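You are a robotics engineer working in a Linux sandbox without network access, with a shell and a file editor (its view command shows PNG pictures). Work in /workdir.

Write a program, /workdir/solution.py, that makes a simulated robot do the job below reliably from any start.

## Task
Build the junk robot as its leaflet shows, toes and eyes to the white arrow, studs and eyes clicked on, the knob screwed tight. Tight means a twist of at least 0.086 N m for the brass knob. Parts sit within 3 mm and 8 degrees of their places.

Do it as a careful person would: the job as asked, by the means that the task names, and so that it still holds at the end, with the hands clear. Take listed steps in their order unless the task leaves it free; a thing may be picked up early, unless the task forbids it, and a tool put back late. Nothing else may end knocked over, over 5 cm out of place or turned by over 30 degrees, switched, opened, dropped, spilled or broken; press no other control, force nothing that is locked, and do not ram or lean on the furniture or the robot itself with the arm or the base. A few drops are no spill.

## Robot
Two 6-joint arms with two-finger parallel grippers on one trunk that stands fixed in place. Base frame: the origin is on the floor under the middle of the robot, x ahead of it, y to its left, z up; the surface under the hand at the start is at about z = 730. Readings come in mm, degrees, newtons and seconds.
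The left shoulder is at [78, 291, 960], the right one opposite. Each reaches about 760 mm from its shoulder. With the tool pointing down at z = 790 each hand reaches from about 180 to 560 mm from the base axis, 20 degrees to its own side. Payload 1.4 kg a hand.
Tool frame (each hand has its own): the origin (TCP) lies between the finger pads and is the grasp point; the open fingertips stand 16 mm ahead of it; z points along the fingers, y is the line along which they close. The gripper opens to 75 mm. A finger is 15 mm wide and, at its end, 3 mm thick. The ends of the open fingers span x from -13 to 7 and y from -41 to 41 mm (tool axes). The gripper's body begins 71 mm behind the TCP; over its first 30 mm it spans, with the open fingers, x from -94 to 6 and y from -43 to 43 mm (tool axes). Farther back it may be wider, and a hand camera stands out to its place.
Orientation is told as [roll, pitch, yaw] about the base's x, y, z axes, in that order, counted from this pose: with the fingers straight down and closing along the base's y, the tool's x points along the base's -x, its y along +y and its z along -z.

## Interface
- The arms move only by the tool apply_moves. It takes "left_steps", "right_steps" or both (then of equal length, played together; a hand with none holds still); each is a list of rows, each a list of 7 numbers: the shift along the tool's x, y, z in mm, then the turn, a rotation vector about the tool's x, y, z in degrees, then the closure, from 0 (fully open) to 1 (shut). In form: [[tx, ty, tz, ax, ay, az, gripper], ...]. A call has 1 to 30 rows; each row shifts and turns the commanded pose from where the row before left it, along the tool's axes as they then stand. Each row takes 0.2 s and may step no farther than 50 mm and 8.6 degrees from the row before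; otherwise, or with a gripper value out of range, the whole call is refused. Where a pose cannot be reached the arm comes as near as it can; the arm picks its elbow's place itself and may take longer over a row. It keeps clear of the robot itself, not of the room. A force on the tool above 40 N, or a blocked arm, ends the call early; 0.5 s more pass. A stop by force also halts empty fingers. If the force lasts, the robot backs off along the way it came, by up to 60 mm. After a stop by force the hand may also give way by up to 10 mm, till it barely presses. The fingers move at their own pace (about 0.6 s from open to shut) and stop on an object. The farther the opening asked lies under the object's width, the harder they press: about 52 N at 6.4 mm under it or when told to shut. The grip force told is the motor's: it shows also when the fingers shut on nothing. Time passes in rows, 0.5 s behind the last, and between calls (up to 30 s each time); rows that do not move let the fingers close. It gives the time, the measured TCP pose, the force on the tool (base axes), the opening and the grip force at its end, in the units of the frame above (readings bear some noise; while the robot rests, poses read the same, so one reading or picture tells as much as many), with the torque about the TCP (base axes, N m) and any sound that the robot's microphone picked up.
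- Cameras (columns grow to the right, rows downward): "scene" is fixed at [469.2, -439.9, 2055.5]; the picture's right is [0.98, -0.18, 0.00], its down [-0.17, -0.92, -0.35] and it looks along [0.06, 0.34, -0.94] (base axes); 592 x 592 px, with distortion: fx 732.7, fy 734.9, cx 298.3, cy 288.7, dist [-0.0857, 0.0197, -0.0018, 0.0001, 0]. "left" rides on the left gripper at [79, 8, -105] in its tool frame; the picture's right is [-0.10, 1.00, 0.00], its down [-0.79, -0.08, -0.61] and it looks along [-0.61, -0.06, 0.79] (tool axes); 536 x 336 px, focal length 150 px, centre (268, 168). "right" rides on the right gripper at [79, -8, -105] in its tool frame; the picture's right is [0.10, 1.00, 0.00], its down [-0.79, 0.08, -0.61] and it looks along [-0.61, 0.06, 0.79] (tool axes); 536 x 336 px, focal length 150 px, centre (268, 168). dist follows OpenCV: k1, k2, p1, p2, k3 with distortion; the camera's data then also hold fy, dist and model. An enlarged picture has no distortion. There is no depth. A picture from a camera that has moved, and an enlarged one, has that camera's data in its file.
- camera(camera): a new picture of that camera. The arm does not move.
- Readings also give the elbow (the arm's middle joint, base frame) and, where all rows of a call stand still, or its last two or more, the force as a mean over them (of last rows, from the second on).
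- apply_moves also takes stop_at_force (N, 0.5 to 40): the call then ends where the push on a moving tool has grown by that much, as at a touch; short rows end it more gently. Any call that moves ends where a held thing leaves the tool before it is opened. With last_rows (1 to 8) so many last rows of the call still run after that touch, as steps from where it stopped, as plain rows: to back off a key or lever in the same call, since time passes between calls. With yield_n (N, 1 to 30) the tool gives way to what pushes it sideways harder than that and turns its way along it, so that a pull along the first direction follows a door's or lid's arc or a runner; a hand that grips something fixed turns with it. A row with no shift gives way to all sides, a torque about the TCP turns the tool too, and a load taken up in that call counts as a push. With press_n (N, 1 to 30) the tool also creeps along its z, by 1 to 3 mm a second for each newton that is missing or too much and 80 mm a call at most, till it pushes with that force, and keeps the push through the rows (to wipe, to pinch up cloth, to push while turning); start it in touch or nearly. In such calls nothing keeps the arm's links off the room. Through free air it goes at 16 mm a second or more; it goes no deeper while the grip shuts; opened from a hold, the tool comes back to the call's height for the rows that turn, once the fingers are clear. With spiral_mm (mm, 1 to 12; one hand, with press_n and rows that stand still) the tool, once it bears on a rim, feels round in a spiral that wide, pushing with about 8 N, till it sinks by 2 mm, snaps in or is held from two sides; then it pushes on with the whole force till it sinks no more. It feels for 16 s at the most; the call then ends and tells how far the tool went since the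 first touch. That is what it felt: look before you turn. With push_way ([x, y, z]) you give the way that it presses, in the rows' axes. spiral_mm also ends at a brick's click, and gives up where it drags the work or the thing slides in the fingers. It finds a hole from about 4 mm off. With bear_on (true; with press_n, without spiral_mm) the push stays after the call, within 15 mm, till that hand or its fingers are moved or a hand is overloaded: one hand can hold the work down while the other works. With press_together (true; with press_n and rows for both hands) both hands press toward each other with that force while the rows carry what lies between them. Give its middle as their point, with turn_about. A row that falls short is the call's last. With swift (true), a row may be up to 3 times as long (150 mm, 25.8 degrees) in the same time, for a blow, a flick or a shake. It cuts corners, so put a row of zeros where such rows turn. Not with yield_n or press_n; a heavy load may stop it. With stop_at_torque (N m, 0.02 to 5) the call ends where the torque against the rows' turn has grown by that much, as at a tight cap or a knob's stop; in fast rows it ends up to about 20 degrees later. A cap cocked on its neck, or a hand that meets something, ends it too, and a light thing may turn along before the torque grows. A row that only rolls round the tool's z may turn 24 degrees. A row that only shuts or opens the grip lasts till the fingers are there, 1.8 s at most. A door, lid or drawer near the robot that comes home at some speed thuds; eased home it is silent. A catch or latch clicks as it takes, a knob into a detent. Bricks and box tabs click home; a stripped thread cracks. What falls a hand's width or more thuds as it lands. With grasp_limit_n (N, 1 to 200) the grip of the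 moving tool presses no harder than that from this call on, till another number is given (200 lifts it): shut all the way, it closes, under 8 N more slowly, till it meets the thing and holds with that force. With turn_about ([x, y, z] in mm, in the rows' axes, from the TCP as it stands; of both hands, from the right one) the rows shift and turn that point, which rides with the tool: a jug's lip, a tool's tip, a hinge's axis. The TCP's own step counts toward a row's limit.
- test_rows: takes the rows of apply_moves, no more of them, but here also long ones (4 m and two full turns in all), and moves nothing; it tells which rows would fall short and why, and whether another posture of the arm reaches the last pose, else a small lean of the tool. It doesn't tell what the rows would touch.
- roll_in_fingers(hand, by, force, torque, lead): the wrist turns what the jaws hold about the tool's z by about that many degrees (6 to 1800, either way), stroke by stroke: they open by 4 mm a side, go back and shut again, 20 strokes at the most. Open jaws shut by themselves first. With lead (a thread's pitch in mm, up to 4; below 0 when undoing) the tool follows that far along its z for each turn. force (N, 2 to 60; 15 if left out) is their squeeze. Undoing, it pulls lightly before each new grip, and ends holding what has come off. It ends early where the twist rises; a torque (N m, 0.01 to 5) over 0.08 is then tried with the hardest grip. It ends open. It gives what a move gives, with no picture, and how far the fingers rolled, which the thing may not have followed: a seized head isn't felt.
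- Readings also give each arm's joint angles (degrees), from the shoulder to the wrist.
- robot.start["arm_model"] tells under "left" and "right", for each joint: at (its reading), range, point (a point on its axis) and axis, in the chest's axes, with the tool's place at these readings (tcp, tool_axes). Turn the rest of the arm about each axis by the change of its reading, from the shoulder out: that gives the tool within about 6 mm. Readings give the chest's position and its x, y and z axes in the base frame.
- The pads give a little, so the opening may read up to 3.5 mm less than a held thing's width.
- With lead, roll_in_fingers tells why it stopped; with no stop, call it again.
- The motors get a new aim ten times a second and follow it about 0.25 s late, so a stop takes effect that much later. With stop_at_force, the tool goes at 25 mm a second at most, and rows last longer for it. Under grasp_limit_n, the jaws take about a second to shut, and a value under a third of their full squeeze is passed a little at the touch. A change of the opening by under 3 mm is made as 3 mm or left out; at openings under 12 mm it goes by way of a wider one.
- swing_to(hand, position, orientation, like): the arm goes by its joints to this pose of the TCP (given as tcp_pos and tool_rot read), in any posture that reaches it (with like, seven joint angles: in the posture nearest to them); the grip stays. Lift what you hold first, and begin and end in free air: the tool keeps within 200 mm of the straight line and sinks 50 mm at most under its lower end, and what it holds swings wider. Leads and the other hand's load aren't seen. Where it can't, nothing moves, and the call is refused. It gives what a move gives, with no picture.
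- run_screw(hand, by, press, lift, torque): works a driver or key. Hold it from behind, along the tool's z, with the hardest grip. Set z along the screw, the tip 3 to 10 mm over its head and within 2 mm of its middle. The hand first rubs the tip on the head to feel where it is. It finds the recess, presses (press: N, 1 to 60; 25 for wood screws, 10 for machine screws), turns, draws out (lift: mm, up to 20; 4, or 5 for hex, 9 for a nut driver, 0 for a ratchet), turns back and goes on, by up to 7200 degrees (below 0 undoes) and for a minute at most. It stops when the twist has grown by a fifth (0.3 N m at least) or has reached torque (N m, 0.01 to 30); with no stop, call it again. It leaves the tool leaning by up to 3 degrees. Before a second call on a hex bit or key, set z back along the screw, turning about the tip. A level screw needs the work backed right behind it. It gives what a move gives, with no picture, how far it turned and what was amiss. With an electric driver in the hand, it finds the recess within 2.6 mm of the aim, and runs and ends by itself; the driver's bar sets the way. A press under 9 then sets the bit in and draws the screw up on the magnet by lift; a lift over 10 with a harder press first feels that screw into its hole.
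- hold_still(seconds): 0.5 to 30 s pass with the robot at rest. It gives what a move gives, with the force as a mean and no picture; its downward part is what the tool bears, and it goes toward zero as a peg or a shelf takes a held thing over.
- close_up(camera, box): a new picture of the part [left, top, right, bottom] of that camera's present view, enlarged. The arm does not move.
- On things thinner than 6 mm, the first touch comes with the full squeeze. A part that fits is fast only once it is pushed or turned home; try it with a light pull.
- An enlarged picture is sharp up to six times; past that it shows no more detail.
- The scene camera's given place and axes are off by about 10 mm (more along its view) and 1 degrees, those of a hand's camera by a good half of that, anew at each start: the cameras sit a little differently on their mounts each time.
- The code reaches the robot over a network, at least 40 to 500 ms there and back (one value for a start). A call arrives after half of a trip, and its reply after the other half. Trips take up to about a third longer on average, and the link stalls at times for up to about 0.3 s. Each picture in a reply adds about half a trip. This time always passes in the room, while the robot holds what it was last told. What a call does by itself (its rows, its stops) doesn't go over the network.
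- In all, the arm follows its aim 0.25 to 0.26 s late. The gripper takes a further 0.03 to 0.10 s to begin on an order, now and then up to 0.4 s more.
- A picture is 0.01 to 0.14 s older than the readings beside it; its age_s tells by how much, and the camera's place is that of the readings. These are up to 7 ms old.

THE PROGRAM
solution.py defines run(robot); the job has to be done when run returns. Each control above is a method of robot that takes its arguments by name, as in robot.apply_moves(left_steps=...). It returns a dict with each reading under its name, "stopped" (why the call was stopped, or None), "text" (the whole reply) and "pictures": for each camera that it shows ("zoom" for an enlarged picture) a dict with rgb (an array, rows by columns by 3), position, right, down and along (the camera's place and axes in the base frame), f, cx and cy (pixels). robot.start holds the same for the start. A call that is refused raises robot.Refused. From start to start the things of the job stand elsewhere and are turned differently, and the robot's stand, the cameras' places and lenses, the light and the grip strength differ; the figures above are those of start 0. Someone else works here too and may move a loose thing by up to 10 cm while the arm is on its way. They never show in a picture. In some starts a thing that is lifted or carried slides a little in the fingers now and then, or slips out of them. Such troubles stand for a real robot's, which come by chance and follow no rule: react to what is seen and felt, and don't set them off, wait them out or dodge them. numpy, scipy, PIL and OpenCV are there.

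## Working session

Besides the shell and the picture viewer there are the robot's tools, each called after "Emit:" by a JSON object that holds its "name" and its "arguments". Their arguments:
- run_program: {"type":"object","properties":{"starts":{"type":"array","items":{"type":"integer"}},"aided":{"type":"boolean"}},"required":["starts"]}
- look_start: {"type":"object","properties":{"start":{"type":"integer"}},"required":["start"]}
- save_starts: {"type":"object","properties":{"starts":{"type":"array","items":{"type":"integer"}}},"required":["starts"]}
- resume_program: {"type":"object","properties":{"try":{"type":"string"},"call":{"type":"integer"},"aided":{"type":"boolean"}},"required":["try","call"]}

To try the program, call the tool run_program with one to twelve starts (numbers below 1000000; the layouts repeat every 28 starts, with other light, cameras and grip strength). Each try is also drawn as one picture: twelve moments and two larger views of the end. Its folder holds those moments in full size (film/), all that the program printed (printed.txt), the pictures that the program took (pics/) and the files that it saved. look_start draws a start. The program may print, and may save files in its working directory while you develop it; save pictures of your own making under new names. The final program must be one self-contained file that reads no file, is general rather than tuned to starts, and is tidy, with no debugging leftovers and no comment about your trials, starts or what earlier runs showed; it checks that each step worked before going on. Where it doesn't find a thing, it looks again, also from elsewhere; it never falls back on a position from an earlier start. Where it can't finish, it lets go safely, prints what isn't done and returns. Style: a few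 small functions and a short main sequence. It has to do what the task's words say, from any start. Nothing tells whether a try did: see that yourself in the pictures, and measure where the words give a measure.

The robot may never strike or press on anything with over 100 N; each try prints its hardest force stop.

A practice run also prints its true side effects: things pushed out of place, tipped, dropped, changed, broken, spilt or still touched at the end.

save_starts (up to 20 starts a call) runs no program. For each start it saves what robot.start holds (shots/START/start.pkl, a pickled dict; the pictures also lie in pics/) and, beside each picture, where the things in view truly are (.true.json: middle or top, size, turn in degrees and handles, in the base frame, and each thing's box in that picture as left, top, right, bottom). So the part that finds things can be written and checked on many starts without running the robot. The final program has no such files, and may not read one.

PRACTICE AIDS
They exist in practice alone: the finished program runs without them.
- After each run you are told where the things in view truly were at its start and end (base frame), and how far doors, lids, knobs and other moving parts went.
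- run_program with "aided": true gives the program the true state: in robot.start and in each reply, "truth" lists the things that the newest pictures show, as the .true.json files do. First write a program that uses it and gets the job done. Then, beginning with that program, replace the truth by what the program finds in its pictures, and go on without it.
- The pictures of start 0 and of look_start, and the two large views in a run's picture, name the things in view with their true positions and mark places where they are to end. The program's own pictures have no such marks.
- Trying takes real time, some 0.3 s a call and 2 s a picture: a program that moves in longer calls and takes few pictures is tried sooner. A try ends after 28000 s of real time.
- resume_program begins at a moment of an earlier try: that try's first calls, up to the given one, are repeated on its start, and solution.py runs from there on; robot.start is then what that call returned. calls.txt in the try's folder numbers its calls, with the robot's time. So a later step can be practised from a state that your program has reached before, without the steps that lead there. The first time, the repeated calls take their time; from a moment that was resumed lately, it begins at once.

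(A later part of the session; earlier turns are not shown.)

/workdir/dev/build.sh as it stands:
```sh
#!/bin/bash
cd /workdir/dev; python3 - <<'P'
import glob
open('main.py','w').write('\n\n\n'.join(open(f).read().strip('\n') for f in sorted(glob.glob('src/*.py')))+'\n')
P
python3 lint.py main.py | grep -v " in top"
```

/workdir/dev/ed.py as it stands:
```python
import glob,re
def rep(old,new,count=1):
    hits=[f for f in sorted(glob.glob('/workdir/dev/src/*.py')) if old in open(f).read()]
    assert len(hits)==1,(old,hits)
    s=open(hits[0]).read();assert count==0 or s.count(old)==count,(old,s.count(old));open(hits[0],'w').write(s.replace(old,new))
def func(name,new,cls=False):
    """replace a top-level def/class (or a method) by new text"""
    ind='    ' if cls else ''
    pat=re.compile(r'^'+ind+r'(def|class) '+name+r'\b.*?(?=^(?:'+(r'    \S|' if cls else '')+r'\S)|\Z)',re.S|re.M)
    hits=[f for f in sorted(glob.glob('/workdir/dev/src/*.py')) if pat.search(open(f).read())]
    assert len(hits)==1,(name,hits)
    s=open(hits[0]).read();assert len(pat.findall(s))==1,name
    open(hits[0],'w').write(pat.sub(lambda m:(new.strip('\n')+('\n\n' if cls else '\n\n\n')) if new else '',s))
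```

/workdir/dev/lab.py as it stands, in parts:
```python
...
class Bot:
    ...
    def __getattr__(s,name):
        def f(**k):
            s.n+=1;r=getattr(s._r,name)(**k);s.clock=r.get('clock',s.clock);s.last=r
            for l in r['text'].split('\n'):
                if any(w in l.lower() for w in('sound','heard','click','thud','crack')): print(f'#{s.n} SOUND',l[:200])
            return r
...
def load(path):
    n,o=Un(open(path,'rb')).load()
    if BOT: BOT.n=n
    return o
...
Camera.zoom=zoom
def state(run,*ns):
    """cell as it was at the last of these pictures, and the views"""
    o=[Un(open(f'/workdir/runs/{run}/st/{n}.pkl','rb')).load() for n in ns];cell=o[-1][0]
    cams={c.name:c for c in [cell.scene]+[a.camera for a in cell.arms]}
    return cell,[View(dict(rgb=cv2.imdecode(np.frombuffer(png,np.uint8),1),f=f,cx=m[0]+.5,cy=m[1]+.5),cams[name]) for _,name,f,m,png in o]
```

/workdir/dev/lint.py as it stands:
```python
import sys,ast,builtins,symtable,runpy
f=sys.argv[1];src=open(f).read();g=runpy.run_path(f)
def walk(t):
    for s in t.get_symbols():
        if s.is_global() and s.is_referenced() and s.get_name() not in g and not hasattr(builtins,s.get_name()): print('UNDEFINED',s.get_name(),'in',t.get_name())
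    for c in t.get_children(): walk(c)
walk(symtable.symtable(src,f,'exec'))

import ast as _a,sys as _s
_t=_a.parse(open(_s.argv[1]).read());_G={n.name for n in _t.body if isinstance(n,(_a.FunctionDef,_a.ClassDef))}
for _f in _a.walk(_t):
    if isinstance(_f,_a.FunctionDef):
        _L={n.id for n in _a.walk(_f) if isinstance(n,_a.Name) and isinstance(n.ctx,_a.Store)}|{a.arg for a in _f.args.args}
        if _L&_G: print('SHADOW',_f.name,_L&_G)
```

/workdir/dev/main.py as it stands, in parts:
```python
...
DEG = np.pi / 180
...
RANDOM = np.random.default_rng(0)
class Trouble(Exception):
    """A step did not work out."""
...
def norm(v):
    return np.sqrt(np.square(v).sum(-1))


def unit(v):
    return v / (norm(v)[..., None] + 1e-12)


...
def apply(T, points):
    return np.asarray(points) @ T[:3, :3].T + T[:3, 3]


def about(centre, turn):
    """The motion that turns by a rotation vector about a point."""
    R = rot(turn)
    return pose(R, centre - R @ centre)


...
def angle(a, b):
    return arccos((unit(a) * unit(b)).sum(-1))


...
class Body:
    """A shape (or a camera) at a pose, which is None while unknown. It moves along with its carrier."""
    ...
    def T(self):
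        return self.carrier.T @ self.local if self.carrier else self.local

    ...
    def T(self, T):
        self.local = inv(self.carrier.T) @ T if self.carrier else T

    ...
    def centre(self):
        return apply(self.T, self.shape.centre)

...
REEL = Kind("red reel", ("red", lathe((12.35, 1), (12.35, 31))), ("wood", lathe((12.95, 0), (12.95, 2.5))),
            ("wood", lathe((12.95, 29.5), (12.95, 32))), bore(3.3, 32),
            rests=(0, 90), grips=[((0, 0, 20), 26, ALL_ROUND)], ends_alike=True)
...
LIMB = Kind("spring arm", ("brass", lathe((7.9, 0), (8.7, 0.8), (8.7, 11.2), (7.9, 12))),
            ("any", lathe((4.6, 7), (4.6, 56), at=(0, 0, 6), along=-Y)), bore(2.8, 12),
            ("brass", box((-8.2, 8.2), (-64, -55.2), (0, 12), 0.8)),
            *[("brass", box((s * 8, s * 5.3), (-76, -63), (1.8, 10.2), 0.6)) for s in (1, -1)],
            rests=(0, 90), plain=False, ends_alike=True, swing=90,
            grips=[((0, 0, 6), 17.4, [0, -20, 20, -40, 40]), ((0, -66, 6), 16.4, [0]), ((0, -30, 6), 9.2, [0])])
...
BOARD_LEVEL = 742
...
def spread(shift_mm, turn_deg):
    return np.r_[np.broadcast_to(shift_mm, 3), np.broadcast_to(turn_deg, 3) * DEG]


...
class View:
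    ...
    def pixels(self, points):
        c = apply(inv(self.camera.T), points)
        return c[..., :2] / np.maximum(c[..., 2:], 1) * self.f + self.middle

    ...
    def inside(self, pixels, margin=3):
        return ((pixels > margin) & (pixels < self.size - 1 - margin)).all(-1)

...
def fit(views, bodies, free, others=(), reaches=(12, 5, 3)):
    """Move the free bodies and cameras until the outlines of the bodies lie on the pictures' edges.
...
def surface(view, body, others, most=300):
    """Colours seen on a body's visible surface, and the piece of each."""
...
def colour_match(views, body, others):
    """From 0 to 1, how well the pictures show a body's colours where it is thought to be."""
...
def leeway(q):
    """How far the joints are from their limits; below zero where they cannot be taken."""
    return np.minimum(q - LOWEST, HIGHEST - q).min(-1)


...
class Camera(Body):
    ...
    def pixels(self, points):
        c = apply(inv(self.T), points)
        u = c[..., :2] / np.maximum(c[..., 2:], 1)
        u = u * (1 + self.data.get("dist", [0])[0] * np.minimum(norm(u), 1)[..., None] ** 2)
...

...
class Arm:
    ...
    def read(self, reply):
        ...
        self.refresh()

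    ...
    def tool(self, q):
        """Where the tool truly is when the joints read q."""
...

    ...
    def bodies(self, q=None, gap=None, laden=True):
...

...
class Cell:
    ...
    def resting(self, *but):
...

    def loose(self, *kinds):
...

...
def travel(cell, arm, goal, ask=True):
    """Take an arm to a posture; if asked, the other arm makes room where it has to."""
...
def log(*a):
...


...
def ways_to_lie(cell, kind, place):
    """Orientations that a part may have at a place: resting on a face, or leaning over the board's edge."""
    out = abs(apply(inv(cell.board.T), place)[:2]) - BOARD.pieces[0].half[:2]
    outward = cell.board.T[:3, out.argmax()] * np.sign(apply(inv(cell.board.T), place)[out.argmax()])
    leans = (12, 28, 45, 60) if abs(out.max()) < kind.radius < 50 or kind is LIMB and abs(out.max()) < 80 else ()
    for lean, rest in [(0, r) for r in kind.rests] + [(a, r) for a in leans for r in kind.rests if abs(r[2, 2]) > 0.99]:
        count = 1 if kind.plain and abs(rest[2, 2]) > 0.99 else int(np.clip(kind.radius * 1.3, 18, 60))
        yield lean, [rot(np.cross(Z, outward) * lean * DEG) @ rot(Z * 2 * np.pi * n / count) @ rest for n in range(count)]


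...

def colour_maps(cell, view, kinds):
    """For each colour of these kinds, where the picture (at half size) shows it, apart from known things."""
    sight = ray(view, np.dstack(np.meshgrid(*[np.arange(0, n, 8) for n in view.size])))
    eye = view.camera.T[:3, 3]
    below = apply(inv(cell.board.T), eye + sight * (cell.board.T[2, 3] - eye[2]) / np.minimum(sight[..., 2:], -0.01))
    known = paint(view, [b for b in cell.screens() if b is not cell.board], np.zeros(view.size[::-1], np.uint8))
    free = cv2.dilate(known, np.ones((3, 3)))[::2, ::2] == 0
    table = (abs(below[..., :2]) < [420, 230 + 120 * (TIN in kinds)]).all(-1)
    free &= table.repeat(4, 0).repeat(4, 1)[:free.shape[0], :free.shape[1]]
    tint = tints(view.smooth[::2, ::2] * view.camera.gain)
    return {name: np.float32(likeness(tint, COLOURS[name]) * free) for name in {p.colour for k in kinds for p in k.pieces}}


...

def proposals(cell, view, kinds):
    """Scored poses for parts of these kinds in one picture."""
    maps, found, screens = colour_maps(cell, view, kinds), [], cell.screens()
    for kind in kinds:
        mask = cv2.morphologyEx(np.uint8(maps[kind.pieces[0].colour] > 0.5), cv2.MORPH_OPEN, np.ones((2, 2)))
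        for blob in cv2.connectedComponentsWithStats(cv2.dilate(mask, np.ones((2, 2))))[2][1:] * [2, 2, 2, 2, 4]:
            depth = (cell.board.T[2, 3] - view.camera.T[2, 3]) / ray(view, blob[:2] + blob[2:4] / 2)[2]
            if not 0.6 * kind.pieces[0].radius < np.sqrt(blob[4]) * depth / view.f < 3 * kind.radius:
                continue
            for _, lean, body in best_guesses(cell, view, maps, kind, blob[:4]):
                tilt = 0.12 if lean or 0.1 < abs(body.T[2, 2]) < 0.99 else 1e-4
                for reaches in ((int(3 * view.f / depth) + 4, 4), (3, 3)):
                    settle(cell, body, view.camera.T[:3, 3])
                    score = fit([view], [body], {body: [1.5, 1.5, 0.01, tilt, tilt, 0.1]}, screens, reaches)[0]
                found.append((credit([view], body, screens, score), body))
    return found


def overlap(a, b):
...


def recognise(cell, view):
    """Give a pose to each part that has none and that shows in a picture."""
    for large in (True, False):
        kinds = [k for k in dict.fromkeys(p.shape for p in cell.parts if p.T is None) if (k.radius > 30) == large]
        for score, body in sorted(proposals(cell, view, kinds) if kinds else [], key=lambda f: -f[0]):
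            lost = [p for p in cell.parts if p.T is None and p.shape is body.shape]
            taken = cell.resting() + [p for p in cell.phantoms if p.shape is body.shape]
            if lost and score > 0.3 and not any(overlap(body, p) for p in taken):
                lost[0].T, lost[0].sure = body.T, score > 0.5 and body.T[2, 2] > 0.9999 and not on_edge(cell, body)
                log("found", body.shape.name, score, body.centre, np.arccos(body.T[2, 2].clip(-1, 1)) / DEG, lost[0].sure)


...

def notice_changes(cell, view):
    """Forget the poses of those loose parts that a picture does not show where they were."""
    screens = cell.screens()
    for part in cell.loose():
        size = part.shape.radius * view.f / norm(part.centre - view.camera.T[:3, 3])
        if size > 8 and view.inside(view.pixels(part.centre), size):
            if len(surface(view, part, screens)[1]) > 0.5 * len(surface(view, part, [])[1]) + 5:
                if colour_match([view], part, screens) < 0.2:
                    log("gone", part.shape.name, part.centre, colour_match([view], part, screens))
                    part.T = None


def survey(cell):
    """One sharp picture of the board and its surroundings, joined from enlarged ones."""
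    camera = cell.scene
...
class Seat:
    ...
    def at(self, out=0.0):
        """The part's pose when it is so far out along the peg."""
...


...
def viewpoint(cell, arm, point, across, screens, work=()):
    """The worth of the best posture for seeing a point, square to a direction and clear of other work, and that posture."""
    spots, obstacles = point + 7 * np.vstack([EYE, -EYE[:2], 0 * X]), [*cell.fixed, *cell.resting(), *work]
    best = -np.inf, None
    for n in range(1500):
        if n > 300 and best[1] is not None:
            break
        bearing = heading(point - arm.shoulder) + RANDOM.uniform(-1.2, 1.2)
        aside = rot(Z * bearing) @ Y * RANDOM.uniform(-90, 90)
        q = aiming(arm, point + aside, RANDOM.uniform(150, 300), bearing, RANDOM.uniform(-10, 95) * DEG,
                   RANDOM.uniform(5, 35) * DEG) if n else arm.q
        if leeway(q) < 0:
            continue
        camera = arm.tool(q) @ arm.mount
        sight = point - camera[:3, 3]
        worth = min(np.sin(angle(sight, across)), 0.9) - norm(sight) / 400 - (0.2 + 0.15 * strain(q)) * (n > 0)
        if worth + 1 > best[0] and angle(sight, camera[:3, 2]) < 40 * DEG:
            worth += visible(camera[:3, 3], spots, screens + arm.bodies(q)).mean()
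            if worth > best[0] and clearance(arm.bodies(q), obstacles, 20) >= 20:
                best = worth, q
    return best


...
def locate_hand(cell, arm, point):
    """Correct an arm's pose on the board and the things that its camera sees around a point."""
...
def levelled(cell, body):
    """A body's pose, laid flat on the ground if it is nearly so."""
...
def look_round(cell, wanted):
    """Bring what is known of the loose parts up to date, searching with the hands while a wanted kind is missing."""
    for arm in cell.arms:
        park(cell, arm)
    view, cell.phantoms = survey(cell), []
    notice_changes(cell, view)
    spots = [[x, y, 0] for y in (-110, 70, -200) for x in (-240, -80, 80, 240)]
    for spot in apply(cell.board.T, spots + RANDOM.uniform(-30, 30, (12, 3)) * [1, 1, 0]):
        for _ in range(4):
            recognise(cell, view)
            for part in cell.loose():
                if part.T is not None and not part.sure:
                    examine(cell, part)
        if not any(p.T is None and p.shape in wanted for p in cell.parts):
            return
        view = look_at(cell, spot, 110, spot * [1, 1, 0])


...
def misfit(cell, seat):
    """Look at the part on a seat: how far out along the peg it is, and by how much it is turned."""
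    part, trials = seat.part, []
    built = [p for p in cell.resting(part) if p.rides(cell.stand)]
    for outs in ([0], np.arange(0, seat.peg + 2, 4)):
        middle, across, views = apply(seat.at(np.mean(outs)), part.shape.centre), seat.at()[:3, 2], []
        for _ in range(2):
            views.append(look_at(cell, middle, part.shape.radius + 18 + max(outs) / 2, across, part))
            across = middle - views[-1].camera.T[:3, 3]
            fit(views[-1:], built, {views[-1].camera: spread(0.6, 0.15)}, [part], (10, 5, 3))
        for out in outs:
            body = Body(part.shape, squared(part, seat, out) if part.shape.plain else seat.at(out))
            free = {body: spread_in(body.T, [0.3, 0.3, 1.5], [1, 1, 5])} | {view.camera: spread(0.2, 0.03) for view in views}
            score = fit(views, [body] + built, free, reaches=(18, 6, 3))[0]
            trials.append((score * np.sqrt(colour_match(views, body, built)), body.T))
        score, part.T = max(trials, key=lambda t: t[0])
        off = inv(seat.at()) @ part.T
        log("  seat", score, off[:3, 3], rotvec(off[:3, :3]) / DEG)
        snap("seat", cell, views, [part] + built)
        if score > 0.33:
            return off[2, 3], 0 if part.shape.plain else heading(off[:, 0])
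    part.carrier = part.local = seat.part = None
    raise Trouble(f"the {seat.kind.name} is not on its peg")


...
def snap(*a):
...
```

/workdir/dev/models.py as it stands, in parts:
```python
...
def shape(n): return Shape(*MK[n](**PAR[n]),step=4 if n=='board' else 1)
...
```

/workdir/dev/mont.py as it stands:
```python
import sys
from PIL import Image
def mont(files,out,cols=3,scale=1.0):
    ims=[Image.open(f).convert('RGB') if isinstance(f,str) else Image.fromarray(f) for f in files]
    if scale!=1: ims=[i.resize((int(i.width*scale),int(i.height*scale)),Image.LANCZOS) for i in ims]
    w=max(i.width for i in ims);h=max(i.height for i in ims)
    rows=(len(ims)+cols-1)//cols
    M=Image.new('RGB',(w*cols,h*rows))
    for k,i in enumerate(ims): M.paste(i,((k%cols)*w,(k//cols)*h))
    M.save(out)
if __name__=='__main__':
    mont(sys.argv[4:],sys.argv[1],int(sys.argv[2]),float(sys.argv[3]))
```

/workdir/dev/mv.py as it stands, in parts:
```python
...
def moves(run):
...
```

```bash
cd /workdir/runs; for k in 1 4 5; do echo "=== $k"; grep -v "sight\|^ " 019_start$k/printed.txt | sed -n '1,/== ckpt/p' | cut -c1-220; done
```

```text
=== 1
#23 board [0.69]
#23 found spice tin 0.66 [598.31  74.74 760.1 ] 0.0 True
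#23 found iron stand 0.66 [465.36 102.23 791.1 ] 0.0 True
#23 found tea tin 0.63 [369.54 315.53 824.2 ] 0.0 False
#23 found spring arm 0.55 [674.82 -12.46 749.21] 4.64 False
#23 found spring arm 0.49 [640.74  23.54 748.1 ] 0.0 False
#23 found shoulder stud 0.66 [405.1  -52.   748.05] 0.0 True
#23 found shoulder stud 0.66 [391.71  32.61 748.05] 0.0 True
#23 found bell dome 0.64 [310.31 248.05 753.1 ] 0.0 True
#23 found eye 0.62 [ 557.84 -146.73  747.69] 4.52 False
#23 found copper shoe 0.59 [559.88 164.   748.15] 0.0 False
#23 found red cog 0.56 [272.5  192.25 748.1 ] 0.0 True
#23 found red reel 0.55 [506.12 207.25 758.1 ] 0.0 True
#23 found china bead 0.51 [350.15  84.39 749.1 ] 0.0 True
#23 found brass knob 0.49 [603.3  -77.36 753.87] 55.53 False
#23 found china bead 0.49 [484.37 -51.96 749.1 ] 0.0 False
#23 found copper shoe 0.49 [332.18 -56.01 745.64] 173.94 False
#23 found blue bead 0.42 [261.75   9.78 737.1 ] 0.0 False
#23 found collar cog 0.34 [421.91 209.65 748.1 ] 0.0 False
#23 found eye 0.34 [ 449.79 -223.97  735.45] 180.0 False
#47 [21.9   5.39 -0.76] [-1.54 -0.1  -0.28  2.79  1.36  2.14  0.    0.57  0.4   2.31  1.46  0.  ] [ 1.02  0.14 -0.73] [ 0.01 -0.22  0.02]
#73 [-6.21  4.    2.59] [-0.91  0.13 -0.49 -2.05 -0.09  0.08  0.    0.47  2.1   1.69 -0.64  0.  ] [ 0.75  0.02 -0.8 ] [ 0.14 -0.19 -0.  ]
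#92 examined copper shoe [('shoe', 0.59, 0), ('shoe', 0.43, 2), ('shoe', 0.48, 177), ('shoe', 0.27, 2), ('shoe', 0.24, 172), ('shoe', 0.29, 175), ('shoe', 0.59, 0)] [ 0.12 -0.1  -0.18]
#98 examined copper shoe [('shoe', 0.19, 35), ('shoe', 0.15, 32), ('shoe', 0.16, 149), ('shoe', 0.26, 142), ('shoe', 0.14, 150), ('shoe', 0.14, 143), ('shoe', 0.23, 170)] [ 1.78  1.11 -0.25]
#104 examined china bead [('bead', 0.59, 0), ('bead', 0.11, 97), ('bead', 0.1, 81), ('eye', 0.09, 90), ('bead', 0.59, 0)] [-0.26  0.45  0.53]
#110 examined tea tin [('tand', 0.04, 9), ('tand', 0.04, 10), (' tin', 0.52, 0)] [ 0.17 -0.28 -0.06]
#117 examined spring arm [(' arm', 0.13, 1), (' arm', 0.1, 6), (' arm', 0.08, 9), (' arm', 0.08, 11), (' arm', 0.06, 9), (' arm', 0.06, 6), (' arm', 0.47, 0)] [-0.01 -0.52 -0.78]
#122 examined spring arm [(' arm', 0.52, 1)] [-0.23 -0.6  -0.12]
#128 examined collar cog [(' cog', 0.53, 0), ('knob', 0.17, 177), ('knob', 0.16, 176), ('knob', 0.08, 0), ('knob', 0.08, 45), ('knob', 0.07, 91), (' cog', 0.53, 0)] [-0.44 -0.06  0.47]
#134 examined eye [('eye', 0.45, 0), ('eye', 0.45, 0), ('eye', 0.37, 177), ('eye', 0.37, 177), ('eye', 0.04, 95), ('eye', 0.45, 0)] [ 0.15  0.22 -0.02]
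#139 gone eye [ 449.79 -223.97  735.45] 0.16
#140 examined eye [('eye', 0.37, 179), ('eye', 0.29, 3), ('bead', 0.13, 1), ('bead', 0.08, 93), ('bead', 0.08, 85), ('eye', 0.09, 88), ('eye', 0.38, 179)] [-0.1  -0.07 -0.34]
#146 examined blue bead [('bead', 0.61, 34), ('bead', 0.61, 34), ('bead', 0.37, 12), ('bead', 0.34, 10), ('bead', 0.09, 84), ('bead', 0.24, 86), ('bead', 0.37, 13)] [-0.06  0.2   2.68]
#152 examined brass knob [('knob', 0.45, 0), ('stud', 0.21, 5), ('knob', 0.19, 57), ('stud', 0.15, 89), ('knob', 0.19, 55), ('knob', 0.25, 95), ('knob', 0.19, 58)] [-2.23 -1.71 -0.25]
#155 found red reel 0.53 [325.69 140.   758.1 ] 0.0 True
== ckpt 188 clock 443 cpu 66 real 294
=== 4
#23 board [0.67]
#23 found spice tin 0.62 [585.79 141.35 760.1 ] 0.0 True
#23 found iron stand 0.59 [433.07 181.03 791.1 ] 0.0 True
#23 found spring arm 0.5 [519.85  88.12 748.1 ] 0.0 False
#23 found spring arm 0.49 [643.41  -5.39 744.19] 9.13 False
#23 found tea tin 0.46 [380.35 347.64 824.2 ] 0.0 False
#23 found shoulder stud 0.69 [194.41 218.21 748.05] 0.0 True
#23 found bell dome 0.68 [297.39 313.78 753.1 ] 0.0 True
#23 found shoulder stud 0.68 [518.29 -60.43 748.05] 0.0 True
#23 found blue bead 0.63 [264.77 240.62 749.1 ] 0.0 True
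#23 found china bead 0.63 [349.54 115.34 749.1 ] 0.0 True
#23 found china bead 0.62 [572.02  31.66 749.1 ] 0.0 True
#23 found copper shoe 0.58 [406.89 -80.41 747.08] 9.28 False
#23 found brass knob 0.56 [648.96  90.38 753.05] 0.0 True
#23 found red cog 0.55 [452.96  60.79 748.1 ] 0.0 True
#23 found red reel 0.54 [257.77 175.65 758.1 ] 0.0 True
#23 found copper shoe 0.53 [429.62 -10.63 748.15] 0.0 True
#23 found eye 0.53 [ 538.36 -107.51  739.5 ] 90.0 False
#23 found collar cog 0.51 [353.11 260.71 748.1 ] 0.0 True
#23 found red reel 0.5 [287.56  72.67 758.1 ] 0.0 True
#23 found eye 0.42 [227.62  91.42 739.5 ] 90.0 False
#47 [-13.77   4.97   0.27] [-1.13 -0.49 -0.37 -2.26  0.26 -2.24  0.    0.67  0.39  5.37  0.15  0.  ] [ 0.77  0.03 -0.46] [ 0.04 -0.21 -0.04]
#74 [-33.82  -2.52   2.66] [-0.38  0.7  -1.39 -4.   -1.84  1.47  0.   -0.36  2.47  3.59  5.86  0.  ] [-0.26  0.49  0.1 ] [ 0.   -0.54 -0.03]
#93 examined copper shoe [('shoe', 0.14, 157), ('shoe', 0.11, 8), ('shoe', 0.1, 7), ('shoe', 0.14, 169), ('shoe', 0.07, 29), ('dome', 0.04, 172), ('shoe', 0.16, 12)] [-0.6  -0.03  4.59]
#100 examined tea tin [(' tin', 0.56, 0)] [ 0.27 -0.08 -0.6 ]
#106 examined spring arm [(' arm', 0.22, 90), (' arm', 0.19, 93), (' arm', 0.2, 4), (' arm', 0.2, 2), (' arm', 0.06, 2), (' arm', 0.07, 0), (' arm', 0.5, 0)] [-0.68  0.69  0.87]
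#112 examined spring arm [(' arm', 0.36, 11)] [-0.19 -0.33 -0.51]
#118 examined eye [('eye', 0.47, 89), ('eye', 0.41, 88), ('eye', 0.43, 86), ('eye', 0.23, 105), ('eye', 0.06, 26), ('eye', 0.1, 154), ('eye', 0.47, 89)] [ 0.15 -0.19  0.68]
#126 examined eye [('eye', 0.1, 93), ('eye', 0.1, 89), ('bead', 0.04, 5), ('bead', 0.11, 95), ('bead', 0.12, 88), ('eye', 0.33, 90)] [-0.05  1.03 -0.19]
#144 found copper shoe 0.43 [ 423.68 -115.34  740.65] 156.57 False
#146 gone copper shoe [ 423.68 -115.34  740.65] 0.0
Traceback (most recent call last):
TypeError: 'NoneType' object is not subscriptable
=== 5
#26 board [0.72]
#26 found spice tin 0.66 [585.91  80.65 760.1 ] 0.0 True
#26 found iron stand 0.64 [431.98 101.73 791.1 ] 0.0 True
#26 found spring arm 0.51 [657.11  39.06 748.1 ] 0.0 False
#26 found tea tin 0.47 [373.99 279.99 824.2 ] 0.0 False
#26 found spring arm 0.31 [666.68  53.87 780.33] 58.33 False
#26 found bell dome 0.67 [292.2  243.56 753.1 ] 0.0 True
#26 found shoulder stud 0.66 [242.86 111.4  748.05] 0.0 True
#26 found shoulder stud 0.65 [ 478.54 -213.81  736.05] 0.0 True
#26 found china bead 0.65 [592.6  -75.73 749.1 ] 0.0 True
#26 found copper shoe 0.56 [306.85 156.99 748.15] 0.0 True
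#26 found eye 0.54 [ 435.02 -193.9   735.45] 180.0 False
#26 found red reel 0.54 [335.5  193.25 758.1 ] 0.0 True
#26 found red cog 0.52 [238.91  43.71 749.53] 0.8 False
#26 found blue bead 0.51 [472.55 -28.07 749.1 ] 0.0 True
#26 found china bead 0.5 [322.23 -69.61 740.95] 90.0 False
#26 found brass knob 0.5 [ 433.73 -132.97  753.05] 0.0 True
#26 found eye 0.45 [510.39  -9.12 747.45] 0.0 False
#26 found collar cog 0.44 [565.33 -14.24 748.1 ] 0.0 False
#26 found copper shoe 0.38 [365.83 -10.54 748.15] 0.0 False
#50 [-8.51 -6.76 -0.49] [ 0.33 -0.26 -0.04  0.07  2.5  -1.74  0.    0.77 -0.52  2.73 -1.79  0.  ] [ 1.02 -0.27 -1.34] [-0.02 -0.15  0.  ]
#77 [-4.8  -7.01  0.75] [ 1.33  0.39 -0.19 -1.12 -1.39  0.43  0.    0.16 -0.65  2.8   4.66  0.  ] [ 0.37  0.21 -0.38] [-0.06 -0.14 -0.02]
#98 gone spring arm [666.68  53.87 780.33] 0.02
Traceback (most recent call last):
TypeError: 'NoneType' object is not subscriptable
```

```bash
cd /workdir/runs; python3 ../dev/mont.py /workdir/tmp/m.png 1 0.9 019_start1/ov/0098_exam.jpg 019_start1/ov/0140_exam.jpg 019_start4/ov/0093_exam.jpg 019_start4/ov/0118_exam.jpg 019_start4/ov/0126_exam.jpg
```

```text
(no output)
```

View /workdir/tmp/m.png

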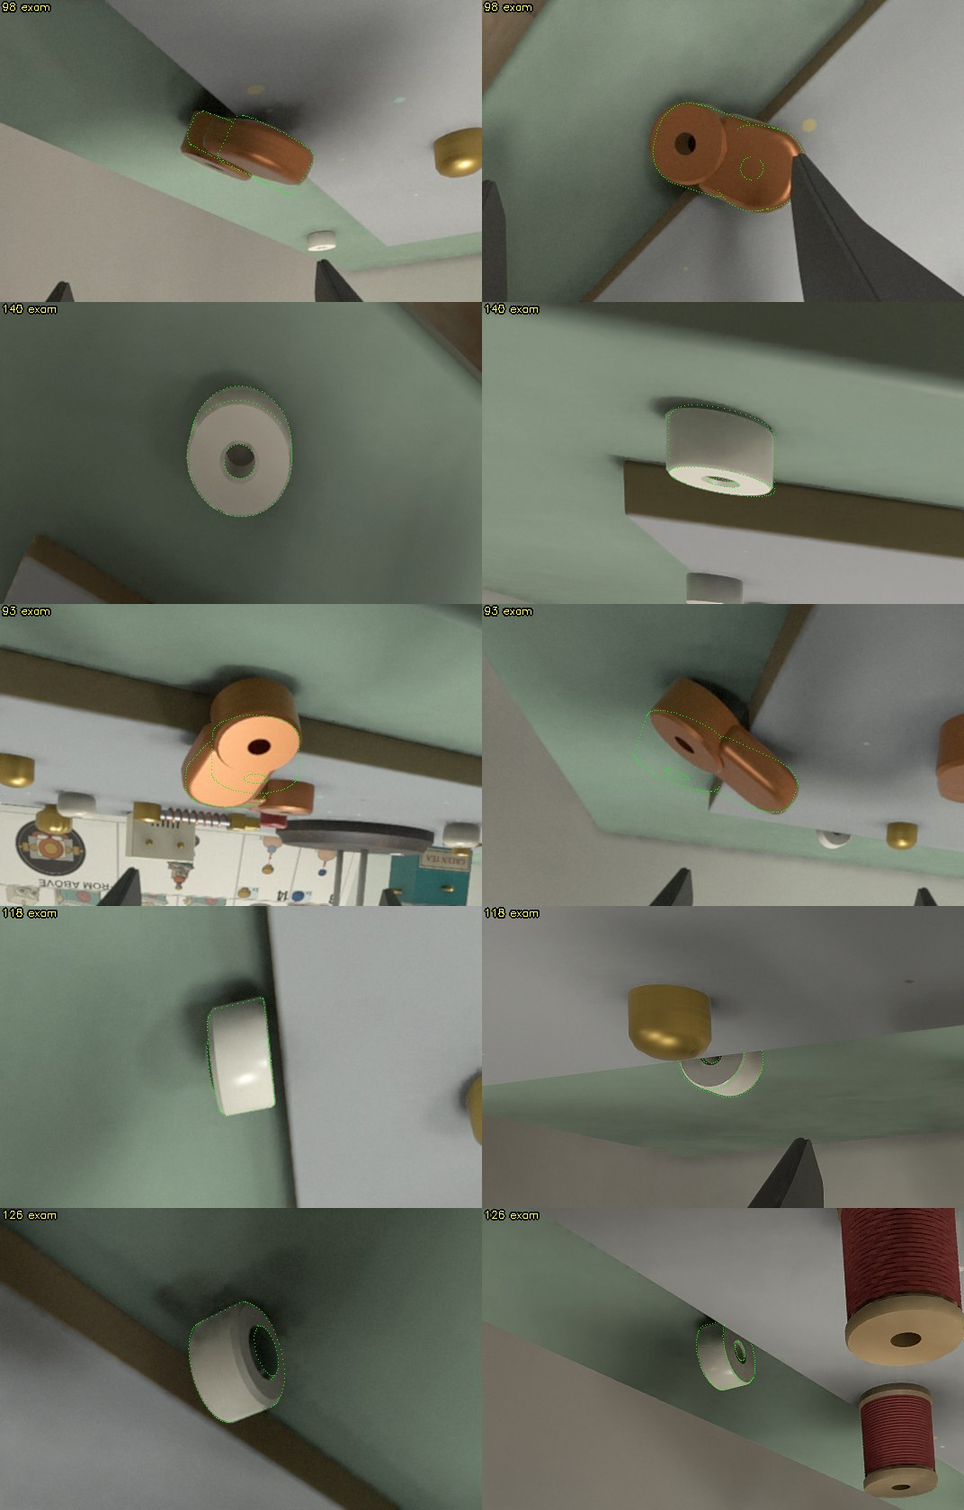

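```bash
cd /workdir/dev; python3 - <<'P'
from ed import *
func('notice_changes','''
def notice_changes(cell, view):
    """Forget the poses of those loose parts that a picture does not show where they were."""
    for part in cell.loose():
        size = part.shape.radius * view.f / norm(part.centre - view.camera.T[:3, 3])
        if size < 8 or not view.inside(view.pixels(part.centre), size):
            continue
        body, screens = Body(part.shape, part.T), [b for b in cell.screens() if b is not part]
        if (len(surface(view, body, screens)[1]) > 0.5 * len(surface(view, body, [])[1]) + 5
                and colour_match([view], body, screens) < 0.2
                and fit([view], [body], {body: spread(1, 1)}, screens, (5, 3))[0] < 0.3):
            log("gone", part.shape.name, part.centre)
            part.T = None
''')
func('examine','''
def identify(cell, views, guess):
    """The score and the posed kind of part that best explain what two pictures show where a guess lies."""
    def refined(body):
        second = copy(views[1])
        second.camera = copy(second.camera)
        for doubt, reaches in ((1, (30, 10, 5)), (0.5, (8, 4, 3))):
            free = {body: doubt * spread(2, 120 / body.shape.radius), second.camera: doubt * spread(0.7, 0.1)}
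            score = fit([views[0], second], [body], free, screens, reaches)[0]
        return score * (0.6 + 0.4 * colour_match([views[0], second], body, screens)), body

    screens = cell.resting() + [cell.board]
    alike = [k for k in dict.fromkeys(p.shape for p in cell.parts if not p.carrier) if 0.6 < k.radius / guess.shape.radius < 1.6]
    rivals = [body for _, body in proposals(cell, views[0], alike, screens) if overlap(body, guess)]
    trials = [refined(body) for body in rivals + [copy(guess)]]
    for attempt in range(80):
        trials.sort(key=lambda t: -t[0])
        if trials[0][0] > 0.75 - 0.005 * attempt:
            break
        body = copy(trials[RANDOM.integers(min(3, len(trials)))][1])
        flip = [0 * X, X, Y, Z][attempt % 4] * np.pi
        body.T = body.T @ about(body.shape.centre, flip) @ about(body.shape.centre, RANDOM.normal(0, 0.25, 3))
        trials.append(refined(body))
    log("  tried", attempt, [(b.shape.name[-4:], round(float(s), 2), int(angle(b.T[:3, 2], Z) / DEG)) for s, b in trials[:12:2]])
    return max(trials, key=lambda t: t[0])


def examine(cell, part):
    """Look at a part from two sides to settle how it lies, and whether it is what it was taken for."""
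    guess, views = Body(part.shape, part.T), []
    for _ in range(2):
        part.T = guess.T
        views.append(look_at(cell, guess.centre, 1.3 * part.shape.radius + 14, part, views))
    part.T = None
    score, body = identify(cell, views, guess)
    log("examined", part.shape.name, score, body.centre, body.centre - guess.centre)
    snap("exam", cell, views, [body])
    if score < 0.36 or body.shape is not part.shape:
        cell.phantoms.append(guess)
    if score >= 0.36:
        part = min((p for p in [part, *cell.parts] if p.shape is body.shape and not p.carrier), key=lambda p: (p.T is not None, p.sure))
        part.T, part.sure = levelled(cell, body), True
''')
rep("def colour_maps(cell, view, kinds):","def colour_maps(cell, view, kinds, screens):")
rep("[b for b in cell.screens() if b is not cell.board]","[b for b in screens if b is not cell.board]")
rep("def proposals(cell, view, kinds):","def proposals(cell, view, kinds, screens):")
rep("maps, found, screens = colour_maps(cell, view, kinds), [], cell.screens()","maps, found = colour_maps(cell, view, kinds, screens), []")
rep("proposals(cell, view, kinds) if","proposals(cell, view, kinds, cell.screens()) if")
rep('''        mask = cv2.morphologyEx(np.uint8(maps[kind.pieces[0].colour] > 0.5), cv2.MORPH_OPEN, np.ones((2, 2)))''',
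'''        mask = sum(maps[piece.colour] for piece in kind.pieces[:1 + (kind is REEL)]) > 0.5
        mask = cv2.morphologyEx(np.uint8(mask), cv2.MORPH_OPEN, np.ones((2, 2)))''')
rep("[(a, r) for a in leans for r in kind.rests if abs(r[2, 2]) > 0.99]","[(a, r) for a in leans for r in kind.rests if abs(r[2, 2]) > 0.99 or a < 15]")
rep("leans = (12, 28, 45, 60) if abs(out.max()) < kind.radius < 50 or kind is LIMB and abs(out.max()) < 80 else ()",
    "leans = [a for a in (11, 28, 45, 60) if abs(out.max()) < kind.radius * (1 + (kind is LIMB)) and a * kind.radius < 1150]")
func('look_at','''
def look_at(cell, point, radius, part=None, earlier=()):
    """A picture of a place by the hand that sees it best, from another side than an earlier one. Its camera is a copy."""
    across = point - earlier[0].camera.T[:3, 3] if earlier else part.T[:3, 2] if part and part.carrier else None
    screens = cell.resting(part) + [cell.board]
    choices = [(*viewpoint(cell, arm, point, across, screens + other.bodies(), other.bodies()), arm)
               for arm, other in (cell.arms, cell.arms[::-1])]
    _, q, arm = max(choices, key=lambda c: c[0])
    if q is None:
        raise Trouble("a part lies where no hand can look at it")
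    travel(cell, arm, q)
    locate_hand(cell, arm, point)
    view = arm.camera.view(point, radius)
    view.camera = copy(view.camera)
    return view
''')
rep('''        worth = min(np.sin(angle(sight, across)), 0.9) - norm''','''        worth = min(-unit(sight)[2] if across is None else np.sin(angle(sight, across)), 0.85) - norm''')
rep('''square to a direction and clear of other work, and that posture."""''','''square to a direction (None: from above), and that posture."""''')
rep('''        if leeway(q) < 0:
            continue
        camera = arm.tool(q) @ arm.mount
''','''        camera = arm.tool(q) @ arm.mount
        if leeway(q) < 0 or min(arm.tool(q)[2, 3], camera[2, 3]) < BOARD_LEVEL + 65:
            continue
''')
rep('''        middle, across, views = apply(seat.at(np.mean(outs)), part.shape.centre), seat.at()[:3, 2], []
        for _ in range(2):
            views.append(look_at(cell, middle, part.shape.radius + 18 + max(outs) / 2, across, part))
            across = middle - views[-1].camera.T[:3, 3]
''','''        middle, views = apply(seat.at(np.mean(outs)), part.shape.centre), []
        for _ in range(2):
            views.append(look_at(cell, middle, part.shape.radius + 18 + max(outs) / 2, part, views))
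''')
rep("look_at(cell, spot, 110, spot * [1, 1, 0])","look_at(cell, spot, 110)")
s=open('lab.py').read()
s=s.replace("s.n+=1;r=getattr(s._r,name)(**k);","s.n+=1\n            try: r=getattr(s._r,name)(**k)\n            except s.Refused: print('REFUSED',name,{a:np.round(b,2).tolist() if 'steps' in a else b for a,b in k.items()});raise\n            ")
s=s.replace("""    cams={c.name:c for c in [cell.scene]+[a.camera for a in cell.arms]}
""","""    cam=lambda c,name:next(x for x in [c.scene]+[a.camera for a in c.arms] if x.name==name)
""").replace("cams[name]) for _,name","cam(c if frozen else cell,name)) for c,name").replace("def state(run,*ns):","def state(run,*ns,frozen=False):")
open('lab.py','w').write(s)
P
./build.sh; cat > t_exam.py <<'P'
from lab import *
import lab
os.chdir('/workdir/tmp');os.makedirs('ov',exist_ok=True)
for run in sys.argv[1:]:
  ns=sorted(int(f[:-4]) for f in os.listdir(f'/workdir/runs/{run}/st'))
  for f in sorted(glob.glob(f'/workdir/runs/{run}/ov/*exam*')):
    n=int(f[-13:-9]);i=ns.index(n);cell,views=state(run,ns[i-2],n,frozen=True)
    c0=state(run,ns[i-3])[0]
    k=min((k for k,p in enumerate(c0.parts) if p.T is not None and not p.sure),key=lambda k:sum(norm(v.pixels(c0.parts[k].centre)-v.size/2) for v in views))
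    g=Body(c0.parts[k].shape,c0.parts[k].T);cell.parts[k].T=None;t=time.process_time()
    s,b=identify(cell,views,g);print(run,n,g.shape.name,'%.2f'%s,b.centre.round(1),'%.1fs'%(time.process_time()-t))
P
python3 t_exam.py 019_start1 019_start4; python3 - <<'P'
from mv import *
m=moves('019_start9')[-1];print(m['n'],m['side'],m['q1']/DEG,m['cmd'][-1]/DEG)
P
```

```text
#0   tried 29 [('shoe', 0.61, 1), ('shoe', 0.6, 0), ('shoe', 0.6, 0), ('shoe', 0.6, 0), ('shoe', 0.49, 177), ('shoe', 0.49, 177)]
019_start1 92 copper shoe 0.61 [559.9 164.  748.1] 3.9s
#0   tried 53 [('shoe', 0.49, 31), ('shoe', 0.45, 33), ('shoe', 0.45, 33), ('shoe', 0.45, 34), ('shoe', 0.44, 33), ('shoe', 0.43, 148)]
019_start1 98 copper shoe 0.49 [332.5 -55.5 746.4] 4.3s
#0   tried 30 [('bead', 0.6, 0), ('bead', 0.6, 0), ('bead', 0.6, 0), ('bead', 0.6, 0), ('bead', 0.6, 0), ('bead', 0.6, 179)]
019_start1 104 china bead 0.60 [484.1 -51.4 749.7] 1.6s
#0   tried 43 [(' tin', 0.54, 0), (' tin', 0.2, 1), (' tin', 0.16, 3), (' tin', 0.13, 18), (' tin', 0.11, 12), (' tin', 0.11, 12)]
019_start1 110 tea tin 0.54 [369.8 315.2 824.1] 3.9s
#0   tried 54 [(' arm', 0.48, 0), (' arm', 0.48, 0), (' arm', 0.48, 0), (' arm', 0.3, 171), (' arm', 0.23, 170), (' arm', 0.2, 18)]
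019_start1 117 spring arm 0.48 [674.8 -13.3 748.5] 5.0s
#0   tried 42 [(' arm', 0.54, 1), (' arm', 0.53, 178), (' arm', 0.47, 6), (' arm', 0.34, 168), (' arm', 0.32, 161), (' arm', 0.31, 16)]
019_start1 122 spring arm 0.54 [640.5  22.9 748. ] 5.0s
#0   tried 41 [(' cog', 0.55, 0), (' cog', 0.55, 0), (' cog', 0.55, 0), (' cog', 0.55, 0), (' cog', 0.55, 0), (' cog', 0.55, 0)]
019_start1 128 collar cog 0.55 [421.4 209.6 748.7] 3.2s
#0   tried 55 [('eye', 0.48, 0), ('eye', 0.47, 0), ('eye', 0.47, 0), ('eye', 0.47, 0), ('eye', 0.47, 0), ('eye', 0.47, 0)]
019_start1 134 eye 0.48 [ 557.9 -146.9  747.8] 2.7s
#0   tried 67 [('eye', 0.42, 179), ('eye', 0.42, 179), ('eye', 0.42, 179), ('eye', 0.41, 179), ('eye', 0.41, 179), ('eye', 0.41, 179)]
019_start1 140 eye 0.42 [ 449.7 -224.   735.1] 3.1s
#0   tried 23 [('bead', 0.64, 34), ('bead', 0.63, 145), ('bead', 0.63, 34), ('bead', 0.63, 145), ('bead', 0.63, 145), ('bead', 0.63, 145)]
019_start1 146 blue bead 0.64 [261.6   9.9 739.4] 1.1s
#0   tried 59 [('knob', 0.46, 0), ('knob', 0.45, 0), ('knob', 0.45, 0), ('knob', 0.45, 0), ('knob', 0.45, 0), ('knob', 0.41, 2)]
019_start1 152 brass knob 0.46 [601.  -79.2 753.7] 4.5s
#0   tried 54 [('shoe', 0.48, 29), ('shoe', 0.48, 29), ('shoe', 0.48, 29), ('shoe', 0.48, 29), ('shoe', 0.47, 29), ('shoe', 0.39, 152)]
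019_start4 93 copper shoe 0.48 [407.2 -80.3 746.5] 3.4s
#0   tried 34 [(' tin', 0.58, 0), (' tin', 0.57, 0), (' tin', 0.4, 4), (' tin', 0.24, 14), (' tin', 0.18, 11), (' tin', 0.13, 12)]
019_start4 100 tea tin 0.58 [381.1 347.7 822.5] 2.7s
#0   tried 47 [(' arm', 0.52, 0), (' arm', 0.52, 179), (' arm', 0.51, 179), (' arm', 0.5, 179), (' arm', 0.43, 5), (' arm', 0.26, 177)]
019_start4 106 spring arm 0.52 [519.1  89.1 749.2] 3.4s
#0   tried 70 [(' arm', 0.4, 11), (' arm', 0.4, 11), (' arm', 0.39, 10), (' arm', 0.33, 11), (' arm', 0.32, 169), (' arm', 0.3, 165)]
019_start4 112 spring arm 0.40 [643.1  -6.  743.7] 4.7s
#0   tried 52 [('eye', 0.49, 89), ('eye', 0.49, 89), ('eye', 0.48, 89), ('eye', 0.48, 89), ('eye', 0.46, 87), ('eye', 0.46, 87)]
019_start4 118 eye 0.49 [ 538.1 -108.1  740.6] 2.4s
#0   tried 72 [('eye', 0.39, 89), ('eye', 0.39, 90), ('eye', 0.39, 89), ('eye', 0.39, 90), ('eye', 0.39, 90), ('eye', 0.39, 90)]
019_start4 126 eye 0.39 [227.5  93.  738.9] 3.2s
81 right [ 60.72  27.39 -12.63  86.35 -36.97  94.42] [-74.94 -25.35  25.24  69.69   0.06  -0.04]
```

```bash
cd /workdir/dev; python3 mv.py 019_start9 70 82; python3 mv.py 019_start1 256 272; python3 - <<'P'
from mv import *
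for r in ('019_start9','019_start1'):
  m=moves(r)[-1];print(m['n'],m['side'],m['stopped'],m['q0']/DEG,m['told']/DEG);print(m['cmd'][[0,1,2,3,4,6,8,12,16,20,-1]]/DEG if len(m['cmd'])>20 else m['cmd']/DEG)
P
tail -4 ../runs/019_start9/calls.txt; python3 -c "
import pickle;s=pickle.load(open('/workdir/shots/0/start.pkl','rb'));print([(j['at'],j['range']) for j in s['arm_model']['right']['joints']] if 'joints' in s['arm_model']['right'] else s['arm_model']['right'])"
```

```text
70 r G 29 want [ 58.5   23.62 -21.77  32.19 -91.02 148.86] miss [ -3.48  -1.15   1.55  -2.28   6.34 -10.34] lag [ 4.01  2.94 -2.81  3.29 -7.38 11.24] [-0.3 -4.8  0.6]
72 r G 17 want [ -2.06 -28.08  47.87 -79.7   25.96 -73.07] miss [-5.05  1.54 -4.82  9.82  8.8  -0.53] lag [  4.52  -3.12   5.66 -10.77  -7.34  -0.73] [-0.1 -0.9  0.1]
74 r G 16 want [ -0.09  31.36 -77.42  90.68 -13.19  68.03] miss [ -3.41  11.23 -17.12   0.15   3.95  -6.79] lag [ 3.62 -9.14 15.56  1.16 -5.29  7.99] [-3.2 -5.6 -3.4]
76 r G 10 want [-15.88 -34.34  40.86 -10.46   5.53 -23.14] miss [ 15.56  37.45 -44.27   8.01  -4.8   22.56] lag [-15.79 -39.33  45.4   -9.27   5.96 -23.55] [ -9.5 -14.3  -7. ]
78 r G 10 want [  0.46 -26.57  52.21 -23.76  12.86 -31.85] miss [ -0.45  29.85 -53.02  25.94 -12.57  31.75] lag [  1.11 -32.03  54.46 -27.49  14.03 -33.04] [ -8.8 -14.6  -6.5]
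81 r G 52 want [-131.82  -93.73   92.05   -5.92   20.37  -78.36] miss [135.72  52.39 -37.63  16.35 -36.97  94.42] lag [-136.26  -50.61   36.37  -15.11   38.73  -96.01] [2.8 3.6 1.1]
258 l G 45 want [105.27 -80.55  63.35   9.57  -5.39  38.37] miss [ 1.07  0.31 -0.46  0.86 -1.02  0.92] lag [-0.41  1.14  1.06 -0.28 -0.38  0.65] [1.1 0.7 0.3]
260 r G 37 want [-82.17 -60.27  20.67 133.09 -74.6  -13.55] miss [ 70.96  67.55 -34.97 -99.23  53.62  10.56] lag [-70.99 -69.71  35.41 101.43 -55.41 -12.21] [-17.3   3.   -1.3]
81 right None [ 56.82  68.73 -67.05  75.92 -20.37  78.36] [ 57.33  38.68 -13.94  49.82  -7.89  46.72]
[[ 56.88  67.32 -66.06  74.84 -19.46  77.55]
 [ 56.88  58.72 -54.72  72.34 -18.38  75.88]
 [ 56.88  51.19 -44.13  70.62 -18.14  74.99]
 [ 56.88  43.66 -33.54  68.9  -17.91  74.1 ]
 [ 52.63  41.23 -31.86  68.19 -17.37  71.99]
 [ 45.3   36.38 -28.51  66.76 -16.27  67.79]
 [ 37.98  31.53 -25.15  65.34 -15.18  63.58]
 [ 23.33  21.82 -18.45  62.49 -13.    55.17]
 [  8.69  12.12 -11.74  59.64 -10.81  46.76]
 [ -5.96   2.42  -5.03  56.79  -8.62  38.35]
 [-74.94 -25.35  25.24  69.69   0.06  -0.04]]
260 right None [  7.17  35.27   4.33 -63.09  74.6   13.55] [ 17.1   50.9  -19.78  25.11  62.69 -52.31]
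[[  7.48  34.37   4.06 -61.64  73.35  13.01]
 [  7.48  26.49   7.16 -53.3   72.62  12.97]
 [  7.48  19.87   9.55 -45.72  72.43  12.94]
 [  7.48  21.13   8.84 -46.47  72.96  12.38]
 [  7.48  13.25  11.95 -38.13  72.23  11.79]
 [  7.48   0.01  16.73 -22.97  71.85  11.72]
 [  1.05  -2.    17.37 -15.92  66.39  10.73]
 [-11.12  -6.03  18.66  -1.82  55.48   8.75]
 [-23.29 -10.05  19.95  12.28  44.57   6.77]
 [-35.47 -14.08  21.25  26.38  33.67   4.79]
 [-74.69 -24.64  24.01  70.7   -0.72  -0.54]]
78 151.5 s apply_moves
79 151.7 s close_up
80 153.0 s apply_moves
81 155.7 s apply_moves
{'at': [30.39, 14.61, 0.0, 82.37, 82.96, 89.49, 29.41], 'range': [[-148.0, 173.0], [-88.0, 118.0], [0.0, 0.0], [2.0, 175.0], [-88.0, 88.0], [2.0, 178.0], [-118.0, 118.0]], 'point': [[60.0, -300.0, -40.9], [77.2, -289.9, 0.0], [77.2, -289.9, 0.0], [134.7, -256.2, 255.5], [350.8, -129.5, 285.2], [384.9, -109.5, 211.3], [350.7, -129.1, 175.9]], 'axis': [[0.0, 0.0, 1.0], [-0.5059, 0.8626, 0.0], [0.0, 0.0, 0.0], [-0.5059, 0.8626, 0.0], [-0.5059, 0.8626, 0.0], [-0.8626, -0.5059, -0.001], [-0.0037, 0.0082, -1.0]], 'slides': [False, False, False, False, False, False, False], 'tcp': [306.2, -128.8, 45.1], 'tool_axes': [[-0.9999, -0.0171, 0.0035], [-0.017, 0.9998, 0.0083], [-0.0037, 0.0082, -1.0]]}
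```

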